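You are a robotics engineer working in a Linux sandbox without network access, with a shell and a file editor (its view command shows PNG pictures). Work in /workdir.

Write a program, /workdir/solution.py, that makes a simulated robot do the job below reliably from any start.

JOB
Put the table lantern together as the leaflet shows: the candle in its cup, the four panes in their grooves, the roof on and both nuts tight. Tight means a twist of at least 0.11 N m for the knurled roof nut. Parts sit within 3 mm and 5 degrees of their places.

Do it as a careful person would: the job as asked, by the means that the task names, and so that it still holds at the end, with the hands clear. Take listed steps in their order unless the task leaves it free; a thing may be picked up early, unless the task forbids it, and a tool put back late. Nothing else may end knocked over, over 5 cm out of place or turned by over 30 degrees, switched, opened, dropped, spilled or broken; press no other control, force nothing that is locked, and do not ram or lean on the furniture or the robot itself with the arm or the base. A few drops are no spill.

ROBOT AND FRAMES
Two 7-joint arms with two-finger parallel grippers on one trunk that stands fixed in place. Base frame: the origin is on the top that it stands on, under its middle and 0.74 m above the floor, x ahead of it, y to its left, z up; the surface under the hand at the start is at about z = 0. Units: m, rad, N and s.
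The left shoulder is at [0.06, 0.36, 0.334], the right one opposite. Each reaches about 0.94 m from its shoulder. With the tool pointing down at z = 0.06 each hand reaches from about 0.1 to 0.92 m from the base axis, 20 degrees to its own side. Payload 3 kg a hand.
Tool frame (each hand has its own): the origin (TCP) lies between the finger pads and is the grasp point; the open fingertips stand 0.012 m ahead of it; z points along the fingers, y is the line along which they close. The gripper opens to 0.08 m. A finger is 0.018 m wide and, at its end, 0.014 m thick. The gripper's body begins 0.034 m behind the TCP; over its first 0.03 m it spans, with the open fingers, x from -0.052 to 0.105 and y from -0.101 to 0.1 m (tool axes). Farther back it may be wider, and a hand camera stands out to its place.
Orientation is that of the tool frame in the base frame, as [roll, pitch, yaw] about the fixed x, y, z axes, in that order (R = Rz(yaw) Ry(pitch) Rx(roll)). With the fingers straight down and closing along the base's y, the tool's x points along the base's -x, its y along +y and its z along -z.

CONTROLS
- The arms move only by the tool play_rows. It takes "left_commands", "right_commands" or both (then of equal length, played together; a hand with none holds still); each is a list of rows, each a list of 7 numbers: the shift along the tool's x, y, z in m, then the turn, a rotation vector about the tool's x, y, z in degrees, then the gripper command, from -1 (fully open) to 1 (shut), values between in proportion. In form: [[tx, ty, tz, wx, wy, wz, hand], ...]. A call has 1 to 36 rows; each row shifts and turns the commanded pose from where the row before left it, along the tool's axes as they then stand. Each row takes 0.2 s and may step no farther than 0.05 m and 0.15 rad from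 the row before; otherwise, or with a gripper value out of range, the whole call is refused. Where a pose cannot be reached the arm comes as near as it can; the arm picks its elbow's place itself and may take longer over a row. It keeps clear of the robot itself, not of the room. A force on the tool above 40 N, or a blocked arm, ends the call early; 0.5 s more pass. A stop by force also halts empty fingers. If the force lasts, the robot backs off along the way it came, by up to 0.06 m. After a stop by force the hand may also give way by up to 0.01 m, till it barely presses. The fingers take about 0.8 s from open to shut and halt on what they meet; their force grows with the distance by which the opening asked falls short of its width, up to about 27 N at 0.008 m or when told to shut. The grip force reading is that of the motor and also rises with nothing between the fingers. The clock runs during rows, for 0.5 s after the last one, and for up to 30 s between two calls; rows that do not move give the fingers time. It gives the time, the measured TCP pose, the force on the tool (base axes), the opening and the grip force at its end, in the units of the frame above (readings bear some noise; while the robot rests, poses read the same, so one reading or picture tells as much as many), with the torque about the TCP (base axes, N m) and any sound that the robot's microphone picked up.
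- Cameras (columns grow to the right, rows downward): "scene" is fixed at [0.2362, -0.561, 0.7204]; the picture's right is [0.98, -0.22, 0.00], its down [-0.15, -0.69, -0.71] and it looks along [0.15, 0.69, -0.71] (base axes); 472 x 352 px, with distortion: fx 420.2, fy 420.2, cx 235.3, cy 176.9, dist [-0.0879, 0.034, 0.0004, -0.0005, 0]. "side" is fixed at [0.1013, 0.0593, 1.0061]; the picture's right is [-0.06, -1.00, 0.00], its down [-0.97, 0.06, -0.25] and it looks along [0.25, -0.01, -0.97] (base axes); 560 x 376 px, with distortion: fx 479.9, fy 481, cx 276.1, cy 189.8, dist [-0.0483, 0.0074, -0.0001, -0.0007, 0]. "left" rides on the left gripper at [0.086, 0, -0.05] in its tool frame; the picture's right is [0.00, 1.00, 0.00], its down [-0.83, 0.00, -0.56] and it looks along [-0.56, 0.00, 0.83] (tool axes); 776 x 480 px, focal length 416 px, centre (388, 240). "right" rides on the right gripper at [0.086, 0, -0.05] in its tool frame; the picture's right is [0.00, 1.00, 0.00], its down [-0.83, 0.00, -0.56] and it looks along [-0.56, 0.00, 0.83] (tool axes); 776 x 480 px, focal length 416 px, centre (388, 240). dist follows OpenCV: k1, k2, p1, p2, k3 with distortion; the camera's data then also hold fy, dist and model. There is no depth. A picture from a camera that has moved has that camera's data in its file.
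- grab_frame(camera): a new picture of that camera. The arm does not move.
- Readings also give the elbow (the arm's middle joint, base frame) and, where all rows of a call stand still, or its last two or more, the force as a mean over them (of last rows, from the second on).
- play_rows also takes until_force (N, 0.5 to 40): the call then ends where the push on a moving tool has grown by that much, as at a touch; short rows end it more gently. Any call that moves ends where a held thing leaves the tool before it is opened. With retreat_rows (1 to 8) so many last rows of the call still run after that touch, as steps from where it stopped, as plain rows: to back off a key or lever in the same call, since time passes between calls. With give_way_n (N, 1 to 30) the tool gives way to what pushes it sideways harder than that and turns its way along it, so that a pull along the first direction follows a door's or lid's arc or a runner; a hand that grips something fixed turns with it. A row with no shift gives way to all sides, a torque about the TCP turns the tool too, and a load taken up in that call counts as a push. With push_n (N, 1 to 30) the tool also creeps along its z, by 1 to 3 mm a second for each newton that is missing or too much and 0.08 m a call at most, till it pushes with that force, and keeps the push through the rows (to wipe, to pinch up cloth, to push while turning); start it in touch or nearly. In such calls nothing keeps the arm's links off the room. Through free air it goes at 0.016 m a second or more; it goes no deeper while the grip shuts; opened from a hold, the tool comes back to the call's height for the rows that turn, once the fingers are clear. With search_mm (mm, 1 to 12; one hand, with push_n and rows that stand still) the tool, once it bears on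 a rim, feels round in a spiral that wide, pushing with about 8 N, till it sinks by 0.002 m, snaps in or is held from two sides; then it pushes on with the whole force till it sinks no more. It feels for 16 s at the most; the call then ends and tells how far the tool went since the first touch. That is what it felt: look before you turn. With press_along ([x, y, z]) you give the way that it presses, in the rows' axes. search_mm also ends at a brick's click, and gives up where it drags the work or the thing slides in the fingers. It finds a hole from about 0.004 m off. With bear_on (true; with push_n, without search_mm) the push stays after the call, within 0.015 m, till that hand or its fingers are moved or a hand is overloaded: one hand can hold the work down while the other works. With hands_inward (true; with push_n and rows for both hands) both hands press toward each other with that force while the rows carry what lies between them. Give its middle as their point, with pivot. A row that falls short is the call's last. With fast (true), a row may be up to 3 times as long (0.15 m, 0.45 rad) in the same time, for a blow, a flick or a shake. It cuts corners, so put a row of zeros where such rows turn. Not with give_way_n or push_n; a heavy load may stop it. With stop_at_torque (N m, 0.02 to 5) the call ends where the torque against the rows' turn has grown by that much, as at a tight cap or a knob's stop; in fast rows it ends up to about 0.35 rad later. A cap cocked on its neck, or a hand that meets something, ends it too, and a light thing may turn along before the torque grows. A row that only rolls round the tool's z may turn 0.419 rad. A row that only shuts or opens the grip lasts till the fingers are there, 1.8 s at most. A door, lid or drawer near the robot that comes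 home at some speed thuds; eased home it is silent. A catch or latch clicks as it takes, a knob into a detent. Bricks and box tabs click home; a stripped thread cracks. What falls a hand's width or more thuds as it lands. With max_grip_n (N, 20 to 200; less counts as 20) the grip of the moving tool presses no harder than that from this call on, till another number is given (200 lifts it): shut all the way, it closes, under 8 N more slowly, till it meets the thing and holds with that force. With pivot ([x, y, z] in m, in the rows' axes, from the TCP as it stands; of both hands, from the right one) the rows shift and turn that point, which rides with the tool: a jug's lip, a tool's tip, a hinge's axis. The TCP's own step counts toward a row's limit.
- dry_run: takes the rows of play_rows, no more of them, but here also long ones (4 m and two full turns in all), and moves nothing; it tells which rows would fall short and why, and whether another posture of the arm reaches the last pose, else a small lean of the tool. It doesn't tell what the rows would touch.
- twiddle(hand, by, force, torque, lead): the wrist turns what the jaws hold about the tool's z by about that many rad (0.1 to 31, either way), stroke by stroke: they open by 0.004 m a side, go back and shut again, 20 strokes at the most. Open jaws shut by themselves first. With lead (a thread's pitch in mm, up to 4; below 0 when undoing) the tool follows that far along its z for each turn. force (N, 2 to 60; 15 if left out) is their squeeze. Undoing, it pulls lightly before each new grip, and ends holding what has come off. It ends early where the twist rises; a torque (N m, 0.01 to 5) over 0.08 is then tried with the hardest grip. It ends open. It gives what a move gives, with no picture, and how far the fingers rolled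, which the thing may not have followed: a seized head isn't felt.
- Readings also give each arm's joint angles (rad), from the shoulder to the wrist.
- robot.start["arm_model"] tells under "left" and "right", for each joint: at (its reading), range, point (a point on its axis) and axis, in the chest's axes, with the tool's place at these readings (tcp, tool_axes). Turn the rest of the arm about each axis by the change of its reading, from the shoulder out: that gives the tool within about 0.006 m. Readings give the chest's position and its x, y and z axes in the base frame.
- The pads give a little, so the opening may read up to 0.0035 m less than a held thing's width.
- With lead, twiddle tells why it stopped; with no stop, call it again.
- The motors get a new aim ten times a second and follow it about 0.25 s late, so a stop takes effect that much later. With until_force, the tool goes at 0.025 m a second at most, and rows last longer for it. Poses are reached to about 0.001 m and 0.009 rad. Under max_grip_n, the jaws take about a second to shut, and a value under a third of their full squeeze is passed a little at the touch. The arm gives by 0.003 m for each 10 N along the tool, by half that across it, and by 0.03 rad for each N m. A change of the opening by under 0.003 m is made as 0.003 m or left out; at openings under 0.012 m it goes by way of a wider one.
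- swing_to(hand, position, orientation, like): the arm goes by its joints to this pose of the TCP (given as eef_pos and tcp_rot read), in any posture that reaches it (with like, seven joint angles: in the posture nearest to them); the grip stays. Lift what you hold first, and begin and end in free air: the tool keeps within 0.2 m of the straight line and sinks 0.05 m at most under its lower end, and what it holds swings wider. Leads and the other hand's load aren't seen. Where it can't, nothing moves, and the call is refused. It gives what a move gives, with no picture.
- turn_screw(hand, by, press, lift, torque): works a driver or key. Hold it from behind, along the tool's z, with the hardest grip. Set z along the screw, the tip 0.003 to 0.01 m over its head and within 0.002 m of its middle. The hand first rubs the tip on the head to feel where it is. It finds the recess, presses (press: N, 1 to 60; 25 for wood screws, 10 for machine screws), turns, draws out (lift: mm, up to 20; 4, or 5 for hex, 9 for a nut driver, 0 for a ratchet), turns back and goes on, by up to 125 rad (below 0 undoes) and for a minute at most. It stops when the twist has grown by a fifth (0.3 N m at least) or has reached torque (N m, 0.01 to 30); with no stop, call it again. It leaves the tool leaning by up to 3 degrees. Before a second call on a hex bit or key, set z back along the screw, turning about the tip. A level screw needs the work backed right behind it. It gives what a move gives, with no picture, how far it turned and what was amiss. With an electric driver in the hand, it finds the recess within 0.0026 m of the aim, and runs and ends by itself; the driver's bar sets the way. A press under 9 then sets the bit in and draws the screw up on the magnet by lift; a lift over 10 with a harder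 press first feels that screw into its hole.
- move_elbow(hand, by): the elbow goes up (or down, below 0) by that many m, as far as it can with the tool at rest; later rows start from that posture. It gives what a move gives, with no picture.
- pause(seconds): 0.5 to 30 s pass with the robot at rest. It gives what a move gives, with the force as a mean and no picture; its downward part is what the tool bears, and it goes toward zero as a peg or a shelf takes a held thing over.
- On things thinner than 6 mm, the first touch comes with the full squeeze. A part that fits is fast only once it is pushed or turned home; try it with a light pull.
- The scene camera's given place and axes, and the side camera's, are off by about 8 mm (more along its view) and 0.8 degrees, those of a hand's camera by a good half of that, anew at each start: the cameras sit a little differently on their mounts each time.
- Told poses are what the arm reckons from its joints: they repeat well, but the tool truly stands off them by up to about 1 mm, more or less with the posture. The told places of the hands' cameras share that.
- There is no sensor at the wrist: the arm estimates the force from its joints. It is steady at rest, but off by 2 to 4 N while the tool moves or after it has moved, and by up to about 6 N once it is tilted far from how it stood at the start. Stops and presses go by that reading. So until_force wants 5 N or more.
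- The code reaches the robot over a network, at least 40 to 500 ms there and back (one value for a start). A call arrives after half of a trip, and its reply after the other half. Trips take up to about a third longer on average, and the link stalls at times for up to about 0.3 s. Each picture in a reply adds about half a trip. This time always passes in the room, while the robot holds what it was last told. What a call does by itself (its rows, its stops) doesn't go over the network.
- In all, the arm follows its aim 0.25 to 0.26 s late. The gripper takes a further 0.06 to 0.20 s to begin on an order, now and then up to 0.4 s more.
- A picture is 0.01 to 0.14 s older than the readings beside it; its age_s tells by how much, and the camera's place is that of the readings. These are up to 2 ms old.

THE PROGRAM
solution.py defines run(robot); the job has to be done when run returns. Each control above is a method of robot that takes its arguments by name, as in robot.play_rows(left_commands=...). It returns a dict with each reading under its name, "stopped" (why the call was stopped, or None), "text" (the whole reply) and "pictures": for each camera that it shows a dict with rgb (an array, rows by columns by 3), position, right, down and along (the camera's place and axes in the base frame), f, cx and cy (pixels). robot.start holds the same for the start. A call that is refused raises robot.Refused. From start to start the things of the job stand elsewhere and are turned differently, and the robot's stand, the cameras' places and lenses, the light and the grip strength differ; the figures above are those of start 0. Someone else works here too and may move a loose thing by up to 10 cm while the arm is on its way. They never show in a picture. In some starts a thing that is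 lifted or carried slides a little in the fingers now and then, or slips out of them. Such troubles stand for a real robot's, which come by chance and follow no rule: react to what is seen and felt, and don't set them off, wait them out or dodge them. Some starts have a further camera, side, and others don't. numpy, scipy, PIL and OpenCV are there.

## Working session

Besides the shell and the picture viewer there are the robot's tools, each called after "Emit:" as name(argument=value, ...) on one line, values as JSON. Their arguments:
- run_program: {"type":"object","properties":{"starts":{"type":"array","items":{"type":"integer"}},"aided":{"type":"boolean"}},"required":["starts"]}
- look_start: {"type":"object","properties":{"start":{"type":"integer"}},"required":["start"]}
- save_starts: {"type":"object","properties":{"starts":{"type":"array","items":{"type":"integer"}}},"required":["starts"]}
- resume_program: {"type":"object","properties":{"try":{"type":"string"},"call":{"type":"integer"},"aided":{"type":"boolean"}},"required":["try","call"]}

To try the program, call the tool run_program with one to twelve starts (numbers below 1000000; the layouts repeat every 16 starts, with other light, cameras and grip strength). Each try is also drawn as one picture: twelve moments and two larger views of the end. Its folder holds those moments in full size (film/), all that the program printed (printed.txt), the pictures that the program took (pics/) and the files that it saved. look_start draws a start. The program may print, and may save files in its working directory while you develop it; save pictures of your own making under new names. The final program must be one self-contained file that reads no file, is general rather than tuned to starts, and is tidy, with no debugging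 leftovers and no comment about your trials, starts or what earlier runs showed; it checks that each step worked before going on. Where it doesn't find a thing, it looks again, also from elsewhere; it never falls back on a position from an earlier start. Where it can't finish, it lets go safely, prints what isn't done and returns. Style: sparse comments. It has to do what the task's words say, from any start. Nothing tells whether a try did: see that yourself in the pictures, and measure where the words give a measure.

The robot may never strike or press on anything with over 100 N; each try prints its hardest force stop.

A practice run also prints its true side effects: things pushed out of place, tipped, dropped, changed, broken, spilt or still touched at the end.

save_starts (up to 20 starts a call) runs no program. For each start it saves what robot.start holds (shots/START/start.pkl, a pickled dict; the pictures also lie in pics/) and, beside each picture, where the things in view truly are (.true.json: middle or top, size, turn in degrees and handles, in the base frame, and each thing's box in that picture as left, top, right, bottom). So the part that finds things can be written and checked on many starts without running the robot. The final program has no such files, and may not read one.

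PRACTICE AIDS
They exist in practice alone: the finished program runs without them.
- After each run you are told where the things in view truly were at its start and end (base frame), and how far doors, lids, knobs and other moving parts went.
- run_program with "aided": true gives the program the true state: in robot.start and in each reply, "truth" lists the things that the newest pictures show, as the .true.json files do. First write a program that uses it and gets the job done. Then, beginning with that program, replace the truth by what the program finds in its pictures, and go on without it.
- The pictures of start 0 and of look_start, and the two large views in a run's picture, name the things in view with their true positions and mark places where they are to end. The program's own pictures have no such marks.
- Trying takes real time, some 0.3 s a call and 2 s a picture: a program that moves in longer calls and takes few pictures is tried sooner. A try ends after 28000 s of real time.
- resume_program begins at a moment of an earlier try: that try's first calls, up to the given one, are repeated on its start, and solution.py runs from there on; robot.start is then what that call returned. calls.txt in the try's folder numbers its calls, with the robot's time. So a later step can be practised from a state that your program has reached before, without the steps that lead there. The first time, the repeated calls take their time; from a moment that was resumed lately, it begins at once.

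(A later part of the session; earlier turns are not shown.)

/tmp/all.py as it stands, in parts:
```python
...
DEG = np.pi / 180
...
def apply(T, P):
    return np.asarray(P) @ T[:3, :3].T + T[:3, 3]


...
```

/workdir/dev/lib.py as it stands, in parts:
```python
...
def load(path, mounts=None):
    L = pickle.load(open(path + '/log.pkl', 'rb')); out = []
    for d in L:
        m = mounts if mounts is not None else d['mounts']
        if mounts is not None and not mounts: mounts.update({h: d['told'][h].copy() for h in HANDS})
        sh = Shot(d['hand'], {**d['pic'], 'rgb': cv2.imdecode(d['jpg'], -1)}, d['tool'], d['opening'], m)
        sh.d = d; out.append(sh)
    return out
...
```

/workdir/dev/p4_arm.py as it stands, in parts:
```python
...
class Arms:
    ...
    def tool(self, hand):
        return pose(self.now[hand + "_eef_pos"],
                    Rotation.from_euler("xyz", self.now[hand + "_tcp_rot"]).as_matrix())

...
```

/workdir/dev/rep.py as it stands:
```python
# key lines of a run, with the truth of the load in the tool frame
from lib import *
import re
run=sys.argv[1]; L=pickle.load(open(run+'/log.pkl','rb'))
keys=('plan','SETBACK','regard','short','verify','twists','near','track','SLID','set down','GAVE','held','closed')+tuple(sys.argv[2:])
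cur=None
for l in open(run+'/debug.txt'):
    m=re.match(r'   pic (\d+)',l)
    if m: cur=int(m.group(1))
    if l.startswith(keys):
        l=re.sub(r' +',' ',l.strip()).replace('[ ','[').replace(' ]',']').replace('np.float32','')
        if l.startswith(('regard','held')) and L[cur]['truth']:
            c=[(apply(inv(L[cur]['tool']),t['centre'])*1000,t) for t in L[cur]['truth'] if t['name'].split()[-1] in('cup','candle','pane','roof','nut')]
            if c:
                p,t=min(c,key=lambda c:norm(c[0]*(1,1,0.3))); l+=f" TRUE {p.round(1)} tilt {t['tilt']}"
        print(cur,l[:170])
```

```bash
cd /workdir; echo == 2; grep -n "plan pane" runs/028_start2/debug.txt | cut -c1-100 | sed -n '4,9p'; grep "^plan pane" -A14 runs/028_start2/debug.txt | awk '/^plan/{n++} n==5' | sed 's/F \[.*open [0-9.]* [0-9.]*//; s/  */ /g' | cut -c1-200; echo == 23; grep "^plan candle" -A14 runs/028_start23/debug.txt | head -16 | sed 's/F \[.*open [0-9.]* [0-9.]*//; s/  */ /g' | cut -c1-330; tail -22 runs/028_start23/debug.txt | grep '^   \[' | sed 's/F \[.*open [0-9.]* [0-9.]*//; s/  */ /g' | cut -c1-150; echo == 27;  grep "^plan roof" -A6 runs/028_start27/debug.txt | head -8 | cut -c1-150; python3 dev/rep.py runs/028_start26 | grep 'twists\|SLID\|short\|plan nut'
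```

```text
== 2
241:plan pane 3.23 left [ 242.8  -327.32  119.  ] -105 0
277:plan pane 7.06 left [ 204.3  -316.81  112.  ] -105 0
293:plan pane 17.06 left [ 203.88 -316.13  112.  ] -105 0
307:plan pane 27.06 left [ 203.79 -316.25  112.  ] -105 0
321:plan pane 37.06 left [ 203.87 -316.17  112.  ] -105 0
335:plan pane 47.06 left [ 203.84 -316.19  112.  ] -105 0
plan pane 7.06 left [ 204.3 -316.81 112. ] -105 0
 [181 427.0] swing_to right p [ 454.5 -548.2 1011.9] r [ 15.31 -70.58 -8.78] q [ 0.95 -0.34 -0.97 0.81 0.02 1.3 -0.01] 
swing refused
 [183 430.6] play_rows left p [ 206.5 -313.5 319.6] r [ 11.23 8.17 -104.48] q [ 1.29 0.61 0.14 1.19 -0.17 1.53 -0.4 ] 
 >> ['left hand out of reach, approached as far as the arm can: row 10 (row 10: the arm would meet the other arm; short by 0.005 m and 0.0 rad)']
 pic 51 call 184 left step/pick/sight
track rack [ 261.7 -332.13 0. ] 74.53 moved [-0.46 0.56 0. ] 1.0
 [185 433.3] play_rows left p [ 206.1 -313.3 319.1] r [ 11.05 8.2 -104.48] q [ 1.29 0.61 0.14 1.2 -0.17 1.53 -0.39] 
no reach -105 0
no reach -105 0
no reach 75 0
no reach 75 0
no reach -105 -12
no reach -105 -12
SETBACK the left arm doesn't reach the pane this way
--
== 23
plan candle 5.32 right [ 99.34 198.75 61.3 ] -30 -10
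 [65 137.4] swing_to left p [546.1 104.9 735.1] r [-11.81 -38.2 -39.57] q [ 0.85 -0.26 -0.32 1.55 0.01 1.16 -0.21] 
 [66 139.5] swing_to left p [ 403.2 511.1 1048.7] r [-12.15 -74.8 6.9 ] q [ 0.67 -0.34 -0.69 0.8 0.03 1.3 -0.01] 
 [67 142.4] swing_to right p [474. 40.8 752.7] r [ 34.93 -23.75 -10.56] q [ 0.71 -0.17 0.03 1.45 0.11 1.13 0.93] 
swing refused
 [69 147.1] play_rows right p [104.5 195.9 326.6] r [ 3.85 11.57 -29.46] q [ 0.94 -0.01 0.5 2.12 0.24 0.95 1.83] 
 >> ['right hand out of reach, approached as far as the arm can: row 20 (row 20: the arm would meet the other arm; short by 0.009 m and 0.017 rad)']
SETBACK the right arm stopped: fell short
 pic 19 call 70 right run/assemble/retreat
plan candle 4.52 right [ 99.34 198.75 61.3 ] -30 -10
swing refused
 [72 153.7] play_rows right p [104.1 196.8 325.7] r [ 3.73 11.48 -29.56] q [ 0.94 -0.01 0.5 2.12 0.24 0.95 1.83] 
 >> ['right hand out of reach, approached as far as the arm can: row 1 (row 1: the arm would meet the other arm; short by 0.003 m and 0.0 rad)']
SETBACK the right arm stopped: fell short
 pic 20 call 73 right run/assemble/retreat
plan candle 4.52 right [ 99.34 198.75 61.3 ] -30 -10
 [90 187.5] play_rows right p [104.1 196.8 325.7] r [ 3.84 11.45 -29.57] q [ 0.94 -0.01 0.5 2.12 0.24 0.95 1.83] 
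 [93 188.6] play_rows left p [ 403.5 511. 1048.8] r [-12.08 -74.86 6.83] q [ 0.67 -0.34 -0.7 0.8 0.03 1.3 -0.01] stopped in row 1 (left hand): the arm
 [96 190.4] play_rows left p [ 374.6 441.2 1068.1] r [ -7. -78.15 4.13] q [ 0.63 -0.43 -0.39 0.91 -0.27 1.24 0.1 ] stopped in row 5 (left hand): the a
 [99 191.6] play_rows left p [ 374.4 442.3 1068.1] r [ -7.03 -78.17 4.15] q [ 0.63 -0.43 -0.39 0.91 -0.26 1.24 0.1 ] stopped in row 2 (left hand): the
 [102 192.8] play_rows left p [ 374.4 441.6 1068.2] r [ -7.12 -78.17 4.07] q [ 0.62 -0.43 -0.39 0.92 -0.26 1.24 0.1 ] stopped in row 2 (left hand): th
== 27
plan roof 1.24 right [210.59 228.59  47.  ] 152 0
   [200 429.6] swing_to left  p [512.9  72.  745. ] r [-30.86 -27.5   16.08] F [ 0.1 -1.5  1.3] M [0.19, 0.18, 0.37] open 0.015 0.1 q [ 0.49 -0.29  0.
   [201 431.9] swing_to left  p [ 341.2  360.4 1090.3] r [  0.03 -79.58   0.15] F [-0.6 -1.7  1.7] M [0.16, 0.25, 0.6] open 0.015 0.0 q [ 0.01 -0.35 -
SETBACK a place is out of the right arm's reach
   pic 57 call 202 right run/assemble/retreat
plan roof 0.44 right [210.59 228.59  47.  ] 152 0
SETBACK a place is out of the right arm's reach
   pic 58 call 203 right run/assemble/retreat
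17 short by [0.61 0.14 -0.2]
22 SLID
24 short by [-0.19 -0.31 1.7]
31 short by [-0.1 -1.35 -0.08]
38 short by [-0.3 -0.45 -0.09]
45 short by [1.1 -1.02 -0.67]
52 short by [-0.41 -0.24 -0.36]
62 short by [-0.55 -0.53 -0.12]
63 plan nut 4.1 left [367.2 -32.38 16.8] -95 10
69 short by [0.3 -0.17 3.6]
72 short by [0.24 -0.35 3.8]
75 short by [0.62 -0.11 4.7]
78 short by [0.66 0.23 0.2]
81 twists [-0.06 0.27 0.26 0.08 -0.09 0.35] [18.9 18.3 18.3 18.3 18.3 18.9 18.9 18.9 18.9 18.3 18.3 18.3]
82 plan nut 8.33 left [168.15 -57.53 18.5] -60 25
88 short by [0.53 -0.64 0.9]
91 twists [0.37 0.18 0.09 -0.05 0.37 0.25] [18.3 18.3 18.3 18.9 18.9 18.9 18.9 18.3 18.3 18.3 18.3 18.9]
```

```bash
cd /workdir && python3 dev/rep.py runs/028_start26 | awk '$1>=63 && $1<=79' | cut -c1-130; cat > dev/l17.py <<'E'
# in-hand x: estimate against truth
from lib import *
import re
rows={}
for run in sys.argv[1:]:
    L=pickle.load(open(run+'/log.pkl','rb')); cur=None; rec=None
    for l in open(run+'/debug.txt'):
        m=re.match(r'   pic (\d+)',l)
        if m: cur=int(m.group(1))
        vec=lambda: np.array(l[l.index('[')+1:l.index(']')].split(),float)
        if l.startswith('plan'): name=l.split()[1]; closed=0; rec=None
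        if l.startswith('closed'): closed=vec()[0]*(float(l.split()[-1])>0.5)
        if l.startswith('held') and name in('cup','nut','candle','roof'):
            p=vec(); tool=L[cur]['tool']; up=tool[2,:3]
            est=p+up*{'cup':13,'nut':7,'candle':39,'roof':28.5}[name]; rec=dict(est=est,closed=closed,true=[],lean=round(-np.arcsin(up[0])/DEG)); rows.setdefault(name,[]).append(rec)
        if rec and l.startswith(('held','regard')) and L[cur]['truth']:
            c=[apply(inv(L[cur]['tool']),t['centre'])*1000 for t in L[cur]['truth'] if t['name'].split()[-1]==name]
            if c: rec['true'].append(min(c,key=norm))
for n,R in rows.items():
    e=np.array([(r['est'][0]-np.mean(r['true'],0)[0],r['closed']) for r in R if r['true']])
    print(n,len(e),'with closed',e[:,0].mean().round(2),e[:,0].std().round(2),'without',e.sum(1).mean().round(2),e.sum(1).std().round(2)); print('  ',e[:,0].round(1),e[:,1].round(1),[r['lean'] for r in R if r['true']])
E
python3 dev/l17.py runs/025* runs/027* runs/028*
```

```text
63 verify roof [-0.56 -0.26 -0.] 0.95 230
63 plan nut 4.1 left [367.2 -32.38 16.8] -95 10
64 track nut [366.39 -34.39 0.] 0.0 moved [-0.64 -0.02 -0.] 0.74
65 near nut [-0.37 -0.13 -0.] 1.0
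66 closed [0.7 -0.05 0.] 0.77
66 held [-0.28 -0.05 16.69] TRUE [-1.4 -0.   9.7] tilt 0
67 regard nut [-0. 0. 0.] [-0. 0. 0.] TRUE [-0.6  0.1  9.5] tilt 0
68 track frame [266.11 -129.18 -0.] 91.74 moved [1.35 -1.75 0.] 0.7
68 regard nut [-0. 0. -0.] [-0. -0. -0.] TRUE [-0.6 -0.3 10.2] tilt 22
69 near frame [-0.94 0.26 0.] 0.63
69 regard nut [0. 0. 0.] [0. -0. -0.] TRUE [-0.3 -0.4  9.9] tilt 0
69 short by [0.3 -0.17 3.6]
71 track frame [266. -128.59 -0.] 91.96 moved [0.82 0.33 0.] 0.85
71 regard nut [-0. -0. 0.] [0. -0. 0.] TRUE [-1.1 -0.6 10. ] tilt 22
72 near frame [-0.65 -0.03 0.] 0.62
72 regard nut [0. 0. 0.] [0. -0. 0.] TRUE [-0.8 -0.6  9.1] tilt 0
72 short by [0.24 -0.35 3.8]
74 track frame [265.34 -128.12 -0.] 91.96 moved [-0. 0.49 0.] 0.84
74 regard nut [0. -0. 0.] [0. -0. -0.] TRUE [-1.2 -0.5  9.9] tilt 22
75 near frame [-0.35 -0.31 0.] 0.6
75 regard nut [-0. 0. 0.] [0. -0. 0.] TRUE [-1.3 -0.   9.7] tilt 0
75 short by [0.62 -0.11 4.7]
77 track frame [266.48 -128.91 -0.] 92.27 moved [1.49 -0.48 0.] 0.8
77 regard nut [0. 0. 0.] [-0. 0. -0.] TRUE [-0.7  0.2 10. ] tilt 22
78 near frame [-0.87 0.31 0.] 0.58
78 regard nut [0. -0. 0.] [0. 0. -0.] TRUE [-0.6  0.3  9.9] tilt 0
78 short by [0.66 0.23 0.2]
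79 verify nut [-1.65 0.84 0.] 0.89 44
cup 11 with closed -1.32 0.47 without -0.97 0.52
   [-0.6 -1.9 -1.9 -1.4 -2.  -0.8 -0.9 -1.7 -0.9 -1.3 -1.2] [ 0.6  0.   0.5  0.   0.6 -0.   0.6  1.  -0.   0.4  0.2] [0, 0, 0, 10, 0, 0, 0, 0, 0, 0, 0]
candle 9 with closed 0.41 0.54 without 0.42 0.54
   [ 0.7  0.3  0.2  0.1  0.8 -0.8  0.6  1.2  0.7] [-0.   0.   0.   0.1  0.   0.   0.   0.   0. ] [0, 0, 0, 0, 0, 0, 0, 0, 10]
roof 6 with closed -0.28 0.54 without -0.12 0.53
   [-0.9 -0.6  0.1 -0.9  0.5  0.1] [0.2 0.1 0.1 0.2 0.  0.4] [0, 0, 0, 0, 0, 0]
nut 10 with closed -0.79 0.63 without -0.12 0.27
   [-0.9 -0.7 -1.4 -1.  -1.4 -1.9 -0.  -0.2 -0.6  0.2] [0.5 1.  0.8 1.  1.1 1.6 0.  0.  0.7 0. ] [0, 10, 0, 0, 0, 10, 10, 20, 10, 25]
```

```bash
cd /workdir && ls . dev runs | head -150 && wc -l dev/p*.py && cat build.sh
```

```text
.:
__pycache__
build.sh
dev
my
pics
rbuild.sh
runs
shots
show.sh
solution.py
start0

dev:
base.py
d2.py
d3.py
d4.py
debug.py
dims.py
l1.py
l10.py
l11.py
l12.py
l13.py
l14.py
l15.py
l16.py
l17.py
l2.py
l3.py
l4.py
l5.py
l6.py
l7.py
l8.py
l9.py
lib.py
old
p0_head.py
p1_shapes.py
p2_vision.py
p4_arm.py
p5_plan.py
p6_job.py
p7_work.py
p8_run.py
rep.py
state.py
t1.py
t10.py
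t11.py
t2.py
t3.py
t4.py
t5.py
t6.py
t7.py
t8.py
t9.py
tw.py
v1.py
v2.py
v3.py
v4.py
v5.py
v6.py
v7.py
v8.py

runs:
002_start0
003_start0
004_start0
004_start11
005_start6
006_start6
007_start1
007_start11
008_start0
009_start0
010_start0
011_start0
012_start0
013_start0
014_start0
015_start0
016_start0
017_start0
018_start0
019_start0
020_start0
021_start0
022_start8
023_start0
023_start14
023_start5
024_start5
025_start1
025_start2
025_start3
025_start4
026_start11
027_start10
027_start2
028_start2
028_start23
028_start26
028_start27
   64 dev/p0_head.py
  124 dev/p1_shapes.py
  329 dev/p2_vision.py
  186 dev/p4_arm.py
   88 dev/p5_plan.py
  156 dev/p6_job.py
  393 dev/p7_work.py
   11 dev/p8_run.py
 1351 total
#!/bin/bash
cd /workdir; cat dev/p[0-9]*.py "$@" > solution.py; python3 -m py_compile solution.py
```

```bash
cd /workdir && cat dev/p0_head.py dev/p1_shapes.py
```

```text
"""Assemble the table lantern: cup, candle, four panes, roof, two nuts."""
import itertools
from collections import Counter
from dataclasses import dataclass
from functools import cached_property

import cv2
import numpy as np
from numpy.linalg import inv
from scipy import ndimage
from scipy.spatial.transform import Rotation

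MM = 1e-3
DEG = np.pi / 180
HANDS = ("left", "right")


# ---------------------------------------------------------------- geometry

def pose(p=(0, 0, 0), R=None):
    T = np.eye(4)
    T[:3, 3] = p
    if R is not None:
        T[:3, :3] = R
    return T


def rot(v):
    return Rotation.from_rotvec(v).as_matrix()


def rotvec(R):
    return Rotation.from_matrix(R[:3, :3]).as_rotvec()


def flat(x, y, yaw=0.0, z=0.0):
    return pose((x, y, z), rot((0, 0, yaw)))


def twist(d):
    return pose(d[:3], rot(d[3:]))


def apply(T, P):
    return np.asarray(P) @ T[:3, :3].T + T[:3, 3]


def heading(T):
    return np.arctan2(T[1, 0], T[0, 0])


def wrap(a, period=2 * np.pi):
    return (a + period / 2) % period - period / 2


def norm(v):
    return np.linalg.norm(v, axis=-1)


def gap(A, B):
    """Distance and angle between two poses."""
    return norm(A[:3, 3] - B[:3, 3]), norm(rotvec(inv(A) @ B))


# ------------------------------------------------------------------ shapes

UNKNOWN, BLACK, BRASS, AMBER, WAX, WOOD = range(1, 7)
# Per material: the mix of balanced red, green and blue that is high on it, the level that
# this mix exceeds there, and the least step at its border.
TELLS = np.array([[0, 0, 0], [0, 0, 0], [-0.5, -0.5, 0], [0.6, 0.4, -1], [1, -0.3, -0.7],
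                  [-0.6, -0.4, 1.3], [1, -0.7, -0.3]])
LEVEL = np.array([0, 0, -0.55, 0.15, 0.15, 0.2, 0.08])
CONTRAST = np.array([0, 0, 0.1, 0.08, 0.06, 0.05, 0.04])


def box(stuff, x, y, z):
    lo, hi = np.sort([x, y, z], axis=1).T
    return stuff, False, (lo + hi) / 2, (hi - lo) / 2


def cylinder(stuff, radius, z, x=0.0, y=0.0):
    return stuff, True, (x, y, (z[0] + z[1]) / 2), (radius, radius, (z[1] - z[0]) / 2)


def span(half):
    return -half, half


class Shape:
    """Boxes and upright cylinders in a thing's own frame; veils only hide what lies behind them."""

    def __init__(self, *solids, veils=()):
        self.stuff, self.round, self.centre, self.half = (np.array(a) for a in zip(*solids, *veils))
        self.solids = solids

    def cast(self, eye, d):
        """Ray parameter at which each ray enters each solid."""
        o = (eye - self.centre) / self.half
        d = d[:, None] / self.half
        d[np.abs(d) < 1e-9] = 1e-9
        mid, reach = -o / d, 1 / np.abs(d)
        a = d[..., 0] ** 2 + d[..., 1] ** 2
        b = (o[:, 0] * d[..., 0] + o[:, 1] * d[..., 1]) / a
        disc = b * b - (o[:, 0] ** 2 + o[:, 1] ** 2 - 1) / a
        mid[:, self.round, :2] = -b[:, self.round, None]
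        reach[:, self.round, :2] = (np.sign(disc) * np.sqrt(np.abs(disc)))[:, self.round, None]
        enter, leave = (mid - reach).max(2), (mid + reach).min(2)
        return np.where((enter < leave) & (enter > 0), enter, np.inf)

    def edges(self, eye, step):
        """Points on all edges and contours: their solid, place within it and direction."""
        parts = []
        for i, (centre, half) in enumerate(zip(self.centre, self.half)):
            if self.round[i]:
                a = np.linspace(0, 2 * np.pi, max(16, int(9 * half[0] / step)), endpoint=False)
                c, s = np.cos(a), np.sin(a)
                parts += [(i, np.column_stack([c, s, z + 0 * a]), np.column_stack([-s, c, 0 * a]))
                          for z in (-1, 1)]
                e = eye[:2] - centre[:2]
                a = np.arctan2(e[1], e[0]) + np.arccos(min(1, half[0] / norm(e))) * np.array([1, -1])
                lines = [(2, (np.cos(t), np.sin(t))) for t in a]
            else:
                lines = itertools.product(range(3), itertools.product((-1, 1), repeat=2))
            for axis, corner in lines:
                n = int(np.ceil(2 * half[axis] / step))
                unit = np.insert(np.tile(np.array(corner, float), (n, 1)), axis,
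                                 (np.arange(n) * 2 + 1) / n - 1, axis=1)
                parts.append((i, unit, np.tile(np.eye(3)[axis], (n, 1))))
        return (np.concatenate([np.full(len(u), i) for i, u, _ in parts]),
                np.vstack([p[1] for p in parts]), np.vstack([p[2] for p in parts]))

    @cached_property
    def points(self):
        """Points on the walls of all solids."""
        walls = []
        for _, is_round, centre, half in self.solids:
            a = np.linspace(0, 2 * np.pi, 8 * int(1 + 120 * max(half[:2])), endpoint=False)
            ring = np.column_stack([np.cos(a), np.sin(a), 0 * a])
            ring /= 1 if is_round else np.abs(ring).max(1)[:, None]
            walls += [centre + half * (ring + (0, 0, z)) for z in np.linspace(-1, 1, 2 + int(90 * half[2]))]
        return np.vstack(walls)


def finger_shape(opening):
    y = opening / 2
    return Shape(*(solid for s in (-1, 1) for solid in (
        box(BLACK, span(0.0105), (s * (y + 0.0004), s * (y + 0.017)), (-0.012, 0.0135)),
        box(UNKNOWN, span(0.0135), (s * (y + 0.004), s * (y + 0.03)), (-0.04, -0.003)))))


FLOOR, POST_TOP, STUD_TOP, STUD, GROOVE = 0.018, 0.1387, 0.152, 0.0542, 0.052
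CUP_HEIGHT, CUP_FLOOR, CANDLE_HEIGHT, NUT_HEIGHT = 0.026, 0.0043, 0.078, 0.014
PANE_WIDTH, PANE_HEIGHT, SLOT_FLOOR = 0.097, 0.119, 0.005
SLOTS = (-0.06, -0.02, 0.02, 0.06)
ROOF_PLATE, ROOF_HEIGHT = 0.003, 0.057


def frame_solids():
    yield box(BLACK, span(0.064), span(0.064), (0, FLOOR))
    core, near, inner, outer = (49.9, 59.1), (45.3, 49.9), (45.3, 49.2), (54.6, 59.1)
    for sx, sy in itertools.product((-MM, MM), repeat=2):
        for x, y in ((core, core), (near, outer), (outer, near), (inner, inner)):
            yield box(BLACK, np.multiply(x, sx), np.multiply(y, sy), (FLOOR, POST_TOP))
    for s in (-STUD, STUD):
        yield cylinder(BRASS, 0.00295, (POST_TOP, STUD_TOP - 0.0008), s, s)


FRAME = Shape(*frame_solids())
STUD_END = Shape(cylinder(BRASS, 0.003, (POST_TOP + 0.0013, STUD_TOP)))
CUP = Shape(cylinder(BRASS, 0.0219, (0.0007, CUP_HEIGHT + 0.0004)))
CANDLE = Shape(cylinder(WAX, 0.018, (0.002, CANDLE_HEIGHT)))
PANE = Shape(box(AMBER, span(PANE_WIDTH / 2), span(0.0015), (0, PANE_HEIGHT)))
ROOF = Shape(box(BLACK, span(0.0661), span(0.0661), (0, ROOF_PLATE)),
             cylinder(UNKNOWN, 0.038, (0, 0.018)), cylinder(UNKNOWN, 0.028, (0, 0.028)),
             cylinder(UNKNOWN, 0.017, (0, ROOF_HEIGHT)))
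EAVES = Shape(box(UNKNOWN, span(0.066), span(0.066), (-0.13, 0)))
NUT = Shape(cylinder(BRASS, 0.0098, (0.0006, NUT_HEIGHT)))
RACK = Shape(box(WOOD, span(0.062), span(0.078), (0, 0.025)),
             veils=[box(UNKNOWN, span(0.05), (y - 0.005, y + 0.005), (0, 0.125)) for y in SLOTS])
LEAFLET = Shape(*(box(UNKNOWN, span(0.21), (0.64 * z - 0.097, 0.097), (z, z + 0.0265))
                  for z in np.arange(10) * 0.0265))
MAST = Shape(cylinder(UNKNOWN, 0.053, (0, 0.05)), box(UNKNOWN, (-0.12, 0.05), span(0.024), (0, 0.105)),
             box(UNKNOWN, (-0.12, -0.02), span(0.024), (0, 0.6)))
ARM_FEET = Shape(*(solid for y in (-0.36, 0.36) for solid in (
    box(UNKNOWN, (-0.1, 0.08), (y - 0.1, y + 0.1), (0, 0.08)), cylinder(UNKNOWN, 0.085, (0, 0.148), 0.06, y),
    cylinder(UNKNOWN, 0.056, (0, 0.5), 0.06, y))))
ROBOT = [(MAST, np.eye(4)), (ARM_FEET, np.eye(4))]
```

```bash
cd /workdir && cat dev/p2_vision.py
```

```text
# ------------------------------------------------------------------ vision

class Shot:
    """A hand camera's picture, with the tool pose and the opening it was taken at."""

    def __init__(self, hand, picture, tool, opening, mounts, table=None):
        self.hand, self.tool, self.opening, self.mounts = hand, tool, opening, mounts
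        self.f, self.centre = picture["f"], np.array([picture["cx"], picture["cy"]]) - 0.5
        rgb = np.asarray(picture["rgb"], np.float32)
        self.size = np.array(rgb.shape[1::-1])
        self.table = table_colour(rgb) if table is None else table
        self.rgb = cv2.GaussianBlur(rgb / self.table, (0, 0), 0.6)

    @property
    def camera(self):
        return self.tool @ self.mounts[self.hand]

    def project(self, P):
        C = apply(inv(self.camera), P)
        return self.f * C[..., :2] / np.maximum(C[..., 2:], 1e-3) + self.centre

    def rays(self, uv):
        d = np.concatenate([(uv - self.centre) / self.f, np.ones_like(uv[..., :1])], -1)
        return d @ self.camera[:3, :3].T

    def on_plane(self, uv, z):
        d, eye = self.rays(np.asarray(uv, float)), self.camera[:3, 3]
        return eye + d * ((z - eye[2]) / d[..., 2:])

    def inside(self, uv, margin=0):
        return np.all((uv >= margin) & (uv <= self.size - 1 - margin), axis=-1)

    def sample(self, uv, image=None):
        grid = uv.reshape(-1, uv.shape[-2], 2).astype(np.float32)
        image = self.rgb if image is None else image
        out = cv2.remap(image, grid, None, cv2.INTER_LINEAR, borderMode=cv2.BORDER_REPLICATE)
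        return out.reshape(uv.shape[:-1] + image.shape[2:])

    def hits(self, uv, bodies):
        """Depth and material of what each pixel shows, among the bodies and the fingers."""
        d = self.rays(uv)
        depth, stuff = np.full(len(d), np.inf), np.zeros(len(d), int)
        for shape, T in [*bodies, (finger_shape(self.opening), self.tool)]:
            t = shape.cast(apply(inv(T), self.camera[:3, 3]), d @ T[:3, :3])
            k, t = t.argmin(1), t.min(1)
            nearer = t < depth
            depth[nearer], stuff[nearer] = t[nearer], shape.stuff[k[nearer]]
        return depth, stuff


def table_colour(rgb):
    """Median colour of the light wood, by which pictures are balanced."""
    px = rgb[::6, ::6].reshape(-1, 3) + 1
    r, g, b = px.T
    wood = (g > 45) & (g / r > 0.72) & (g / r < 1.03) & (b / g > 0.55) & (b / g < 0.93)
    return np.median(px[wood] if wood.sum() > 50 else px, axis=0)


def outline(shot, shape, T, others, step):
    """Points of the shape that the shot should show on a border between two materials."""
    eye = apply(inv(T), shot.camera[:3, 3])
    index, unit, along = shape.edges(eye, step * norm(eye - shape.centre.mean(0)) / shot.f)
    P = shape.centre[index] + shape.half[index] * unit
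    W = apply(T, P)
    uv = shot.project(W)
    depth = apply(inv(shot.camera), W)[:, 2]
    tangent = shot.project(W + 1e-4 * along @ T[:3, :3].T) - uv
    keep = (shot.inside(uv, 5) & (depth > 0.02) & (norm(tangent) * depth > 0.1e-4 * shot.f)
            & (shape.stuff[index] != UNKNOWN))
    index, unit, P, uv, depth, tangent = (a[keep] for a in (index, unit, P, uv, depth, tangent))
    normal = tangent[:, ::-1] * (1, -1) / norm(tangent)[:, None]
    own = shape.stuff[index]
    bodies = [(shape, T), *others]
    (d0, s0), (d1, s1) = (shot.hits(uv + k * normal, bodies) for k in (-0.7, 0.7))
    flip = s1 == own
    normal[flip] *= -1
    d_in, s_in = np.where(flip, d1, d0), np.where(flip, s1, s0)
    d_out, s_out = np.where(flip, d0, d1), np.where(flip, s0, s1)
    s_far = shot.hits(uv + 3.5 * normal, bodies)[1]
    keep = ((s_in == own) & (s_out != own) & (s_far == s_out) & (s_out != UNKNOWN)
            & (d_in > depth - 0.006) & (d_out > depth - 0.003))
    return dict(index=index[keep], unit=unit[keep], P=P[keep], uv=uv[keep],
                normal=normal[keep], own=own[keep], behind=s_out[keep])


def find_edges(shot, pts, reach):
    """Offset of the picture's edge from each outline point along its normal; NaN for none."""
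    if not len(pts["uv"]):
        return np.zeros(0)
    s = np.arange(-reach - 2.5, reach + 2.6, 0.5)
    n = pts["normal"][:, None]
    line = pts["uv"][:, None] + s[:, None] * n
    side = n[..., ::-1] * (1, -1)
    rgb = sum(shot.sample(line + k * side) for k in (-1.2, 0, 1.2)) / 3
    value = np.einsum("nsc,nc->ns", rgb, TELLS[pts["own"]])
    drop = value[:, :-4] - value[:, 4:]
    s = s[2:-2]
    peak = (drop[:, 1:-1] >= drop[:, :-2]) & (drop[:, 1:-1] > drop[:, 2:])
    within = value[:, :-6] > LEVEL[pts["own"], None]
    score = np.where(peak & within, np.minimum(drop[:, 1:-1], 0.45), 0)
    k = (score * np.exp(-0.5 * (s[1:-1] / reach) ** 2)).argmax(1)
    i = np.arange(len(k))
    a, b, c = drop[i, k], drop[i, k + 1], drop[i, k + 2]
    offset = s[k + 1] + 0.25 * (a - c) / np.minimum(a - 2 * b + c, -1e-6)
    return np.where(score[i, k] > CONTRAST[pts["own"]], offset, np.nan)


def slopes(shot, W, normal):
    """How an outline point's offset changes with a twist of the camera, in its own axes."""
    C = apply(inv(shot.camera), W)
    g = np.column_stack([normal, -(normal * C[:, :2]).sum(1) / C[:, 2]]) * shot.f / C[:, 2:]
    return np.hstack([g, np.cross(C, g)])


def adjoint(T):
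    R, p = T[:3, :3], T[:3, 3]
    return np.block([[R, np.cross(p, R.T).T], [np.zeros((3, 3)), R]])


STANDING = (0.05, 0.05, 0, 0, 0, 0.3)


def fit(shots, shape, T, freedom=STANDING, others=(), reach=8, mount=False, pivot=None):
    """Move the shape, within its freedom, onto the pictures' edges; with mount, the camera too.

    The freedom is along and about the axes of the pivot, or else the shape's own.
    Returns the pose and the share of its outline that lies on an edge.
    """
    prior = (np.r_[freedom, np.repeat([0.005, 0.012], 3) * mount] + 1e-7) ** -2
    about = np.eye(4) if pivot is None else inv(T) @ pivot
    moved, good, count = np.zeros(12), 0, 0
    for r in [reach, *np.geomspace(reach, 2, 5), 2]:
        H, g, good, count = np.diag(prior), -prior * moved, 0, 0
        for shot in shots:
            pts = outline(shot, shape, T, others, 5)
            offset = find_edges(shot, pts, r)
            seen = ~np.isnan(offset)
            G = slopes(shot, apply(T, pts["P"][seen]), pts["normal"][seen])
            J = np.hstack([G @ adjoint(inv(shot.camera) @ T @ about), -G])
            e = offset[seen]
            w = 1 / (1 + (e / (0.4 * r)) ** 2) ** 2 / (0.5 * r) ** 2
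            H, g = H + J.T @ (J * w[:, None]), g + J.T @ (w * e)
            good, count = good + (np.abs(e) < 1.3).sum(), count + len(offset)
        step = np.linalg.solve(H, g)
        moved += step
        T = T @ about @ twist(step[:6]) @ inv(about)
        if mount:
            shots[0].mounts[shots[0].hand] = shots[0].mounts[shots[0].hand] @ twist(step[6:])
    return T, good / max(count, 15)


def ramp(x, a, b):
    return np.clip((x - a) / (b - a), 0, 1)


def likeness(shot, stuff):
    """Per pixel, from 0 to 1: how much it looks like the material."""
    r, g, b = shot.rgb.transpose(2, 0, 1) + 0.02
    if stuff == BLACK:
        return ramp(r + g, 1.0, 0.7) * ramp(b / r, 0.55, 0.8)
    if stuff == WAX:
        return ramp(b / (r + g), 0.53, 0.58) * ramp(g, 0.6, 0.85)
    if stuff == BRASS:
        return ramp(b / r, 0.72, 0.56) * ramp(g / r, 0.55, 0.72) * ramp(r, 0.3, 0.5)
    return ramp(g / r, 0.88, 0.76) * ramp(r, 0.3, 0.5) * ramp(b / r, 0.85, 0.7)


def unhidden(shot, others):
    """Quarter-size mask of the pixels that show neither the fingers nor the other bodies."""
    w, h = shot.size // 4
    pixels = np.stack(np.meshgrid(np.arange(w), np.arange(h)), -1).reshape(-1, 2) * 4 + 1.5
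    hidden = np.isfinite(shot.hits(pixels, others)[0]).reshape(h, w)
    return (~ndimage.binary_dilation(hidden)).astype(np.float32)


def seen_as(shots, masks, stuff, P):
    """Likeness at points (rows by columns by 3), averaged over the shots that show them."""
    total, count = np.zeros(P.shape[:2], np.float32), np.zeros(P.shape[:2], np.float32)
    for shot, mask in zip(shots, masks):
        uv = shot.project(P)
        shown = shot.inside(uv) * shot.sample((uv - 1.5) / 4, mask)
        total += shown * shot.sample(uv, likeness(shot, stuff))
        count += shown
    return total / np.maximum(count, 0.5)


def disc(stuff, z, inner, outer):
    return [(stuff, z, 1, lambda u, v: np.hypot(u, v) < inner),
            (stuff, z, -1, lambda u, v: np.abs(np.hypot(u, v) - outer) < 0.004)]


def slab(stuff, z, a, b):
    return [(stuff, z, 1, lambda u, v: np.abs(np.maximum(abs(u) - a, abs(v) - b) + 0.012) < 0.009),
            (stuff, z, -1, lambda u, v: np.abs(np.maximum(abs(u) - a, abs(v) - b) - 0.012) < 0.006)]


def posts(u, v):
    return (np.abs(abs(u) - 0.052) < 0.006) & (np.abs(abs(v) - 0.052) < 0.006)


def strip(z, weight, shift=0.0):
    return WAX, z, weight, lambda u, v: (abs(u) < 0.205) & (np.abs(v + 0.095 - 0.64 * z - shift) < 0.007)


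@dataclass
class Kind:
    """A sort of thing: its shape, its look in level slices, the turn after which it repeats,
    and the height, width and jaw opening at which it is taken."""
    name: str
    shape: Shape
    slices: list
    period: float = 0.0
    height: float = 0.0
    width: float = 0.0
    opening: float = 0.0


KINDS = {k.name: k for k in (
    Kind("frame", FRAME, slab(BLACK, 0.015, 0.064, 0.064) + [(BLACK, 0.125, 0.5, posts)], np.pi / 2),
    Kind("roof", ROOF, slab(BLACK, 0.003, 0.066, 0.066), np.pi / 2, 0.047, 0.034, 0.056),
    Kind("rack", RACK, slab(WOOD, 0.022, 0.062, 0.078), np.pi),
    Kind("cup", CUP, disc(BRASS, 0.015, 0.02, 0.034), 0, 0.024, 0.044, 0.062),
    Kind("candle", CANDLE, disc(WAX, CANDLE_HEIGHT, 0.016, 0.026), 0, 0.06, 0.036, 0.056),
    Kind("pane", PANE, [], np.pi, PANE_HEIGHT - 0.012, 0.003, 0.024),
    Kind("nut", NUT, disc(BRASS, 0.009, 0.009, 0.02), 0, 0.0155, 0.0196, 0.029),
    Kind("leaflet", LEAFLET, [strip(0.008, 0.6), strip(0.008, -0.8, -0.018), strip(0.07, 0.2),
                              strip(0.14, 0.2)], 2 * np.pi))}


def candidates(shots, kind, others, centre=(0.35, 0.0), radius=0.65, level=0.0):
    """Standing poses where the slices fit best, with their scores."""
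    cell = 0.006 if kind.name == "leaflet" else 0.003 if kind.period else 0.002
    half = 0.24 if kind.name == "leaflet" else 0.12 if kind.period else 0.04
    ticks = np.arange(-int((radius + half) / cell), int((radius + half) / cell) + 1) * cell
    X, Y = np.meshgrid(centre[0] + ticks, centre[1] + ticks)
    masks = [unhidden(shot, others) for shot in shots]
    maps = {key: seen_as(shots, masks, key[0], np.stack([X, Y, 0 * X + key[1] + level], -1))
            for key in {s[:2] for s in kind.slices}}
    x, y = np.meshgrid(*[np.arange(-int(half / cell), int(half / cell) + 1) * cell] * 2)
    best, turn = np.full(X.shape, -9.0), np.zeros(X.shape)
    for yaw in np.arange(0, kind.period + 1e-9, 3 * DEG):
        u, v = x * np.cos(yaw) + y * np.sin(yaw), y * np.cos(yaw) - x * np.sin(yaw)
        kernels = {key: np.zeros(x.shape, np.float32) for key in maps}
        for stuff, z, weight, region in kind.slices:
            kernels[stuff, z] += weight * region(u, v) / region(u, v).sum()
        score = sum(cv2.filter2D(maps[key], -1, kernels[key]) for key in maps)
        turn[score > best] = yaw
        best = np.maximum(best, score)
    best[np.hypot(X - centre[0], Y - centre[1]) > radius] = -9
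    peaks = np.argwhere((best == ndimage.maximum_filter(best, int(half / 2 / cell) * 2 + 1))
                        & (best > 0.25))
    peaks = sorted(map(tuple, peaks), key=lambda p: -best[p])[:5]
    return [(flat(X[p], Y[p], turn[p]), best[p]) for p in peaks]


def studs_shown(shots, T):
    """How much brass the shots show at the places of the frame's studs."""
    P = apply(T, [[(s, s, STUD_TOP - 0.005) for s in (-STUD, STUD)]])
    return seen_as(shots, [unhidden(shot, ()) for shot in shots], BRASS, P).mean()


def holes_shown(shots, T):
    """How much lighter than the plate around them the shots show the places of the roof's holes."""
    a = np.arange(12) * np.pi / 6
    rings = np.multiply.outer([0.0015, 0.0075], np.column_stack([np.cos(a), np.sin(a), 0 * a]))
    steps = []
    for shot, s in itertools.product(shots, (-STUD, STUD)):
        uv = shot.project(apply(T, rings + (s, s, ROOF_PLATE / 2)))
        if shot.inside(uv).all() and np.isinf(shot.hits(uv[1], ())[0]).all():
            hole, plate = np.median(shot.sample(uv)[..., 0], axis=1)
            steps.append(hole - plate)
    return np.mean(steps or [0])


def search(shots, kind, others, **area):
    """Poses of the things of this kind that the shots show, the surest first."""
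    found = []
    for T, score in candidates(shots, kind, others, **area):
        share = 1
        if kind.name != "leaflet":
            T, share = fit(shots, kind.shape, T, others=others)
        dbg('     cand', kind.name, T[:3, 3] * 1000, round(heading(T) / DEG, 1), round(score, 2), round(share, 2))
        if share > 0.4 and score * share > 0.3:
            found.append((score * share, T))
    return [T for _, T in sorted(found, key=lambda f: -f[0])]


def slid_down(shot, shape, T, others):
    """Pose of a gripped thing after the slide along its axis that explains its level edges best."""
    def support(T):
        pts = outline(shot, shape, T, others, 3)
        level = np.abs(pts["normal"][:, 1]) > 0.6
        return np.sum(np.abs(find_edges(shot, pts, 2.5)[level]) < 1.5) / max(level.sum(), 10)

    slides = np.arange(-4, 28) * MM
    scores = [support(T @ pose((0, 0, -s))) / (1 + 40 * abs(s)) + 0.1 * (s == 0) for s in slides]
    return T @ pose((0, 0, -slides[np.argmax(scores)]))


def pane_corner(shot, T, corner, reach):
    """Row at which the near edge of a pane that is seen edge-on ends, or None."""
    at, inner = shot.project(apply(T, [corner, (*corner[:2], PANE_HEIGHT / 2)]))
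    out = (at - inner) / norm(at - inner)
    s = np.arange(-reach, 25, 0.5)
    line = at + s[:, None] * out
    rgb = shot.sample(np.stack([line + k * out[::-1] * (1, -1) for k in (-1.5, 0, 1.5)])).mean(0)
    step = norm(rgb[6:] - rgb[:-6])
    peak = (step == ndimage.maximum_filter1d(step, 9)) & (step > 0.15)
    k = (np.minimum(step, 0.35) * peak * np.exp(-2 * (s[3:-3] / reach) ** 2)).argmax()
    return line[k + 3, 1] if peak[k] else None


def pane_in_hand(shot, T, freedom, ends=(PANE_HEIGHT,), reach=60):
    """Pose of a gripped pane within its plane, from the ends of its near edge."""
    seen = fit([shot], PANE, T, (0, 0.002, 0, 0.02, 0, 0.02), reach=6)[0] if 0 in ends else T
    corners = [(-PANE_WIDTH / 2, 0, z) for z in ends]
    rows = [pane_corner(shot, seen, corner, reach) for corner in corners]
    prior = np.add(freedom, 1e-7) ** -2
    grip, moved = pose(shot.tool[:3, 3], T[:3, :3]), np.zeros(6)
    for _ in range(4):
        H, g = np.diag(prior), -prior * moved
        for corner, row in zip(corners, rows):
            if row is not None:
                P = apply(grip @ twist(moved) @ inv(grip) @ T, [corner])
                J = (slopes(shot, P, np.array([[0.0, 1.0]])) @ adjoint(inv(shot.camera) @ grip))[0]
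                H, g = H + np.outer(J, J), g + J * (row - shot.project(P)[0, 1])
        moved += np.linalg.solve(H, g)
    return grip @ twist(moved) @ inv(grip) @ T
```

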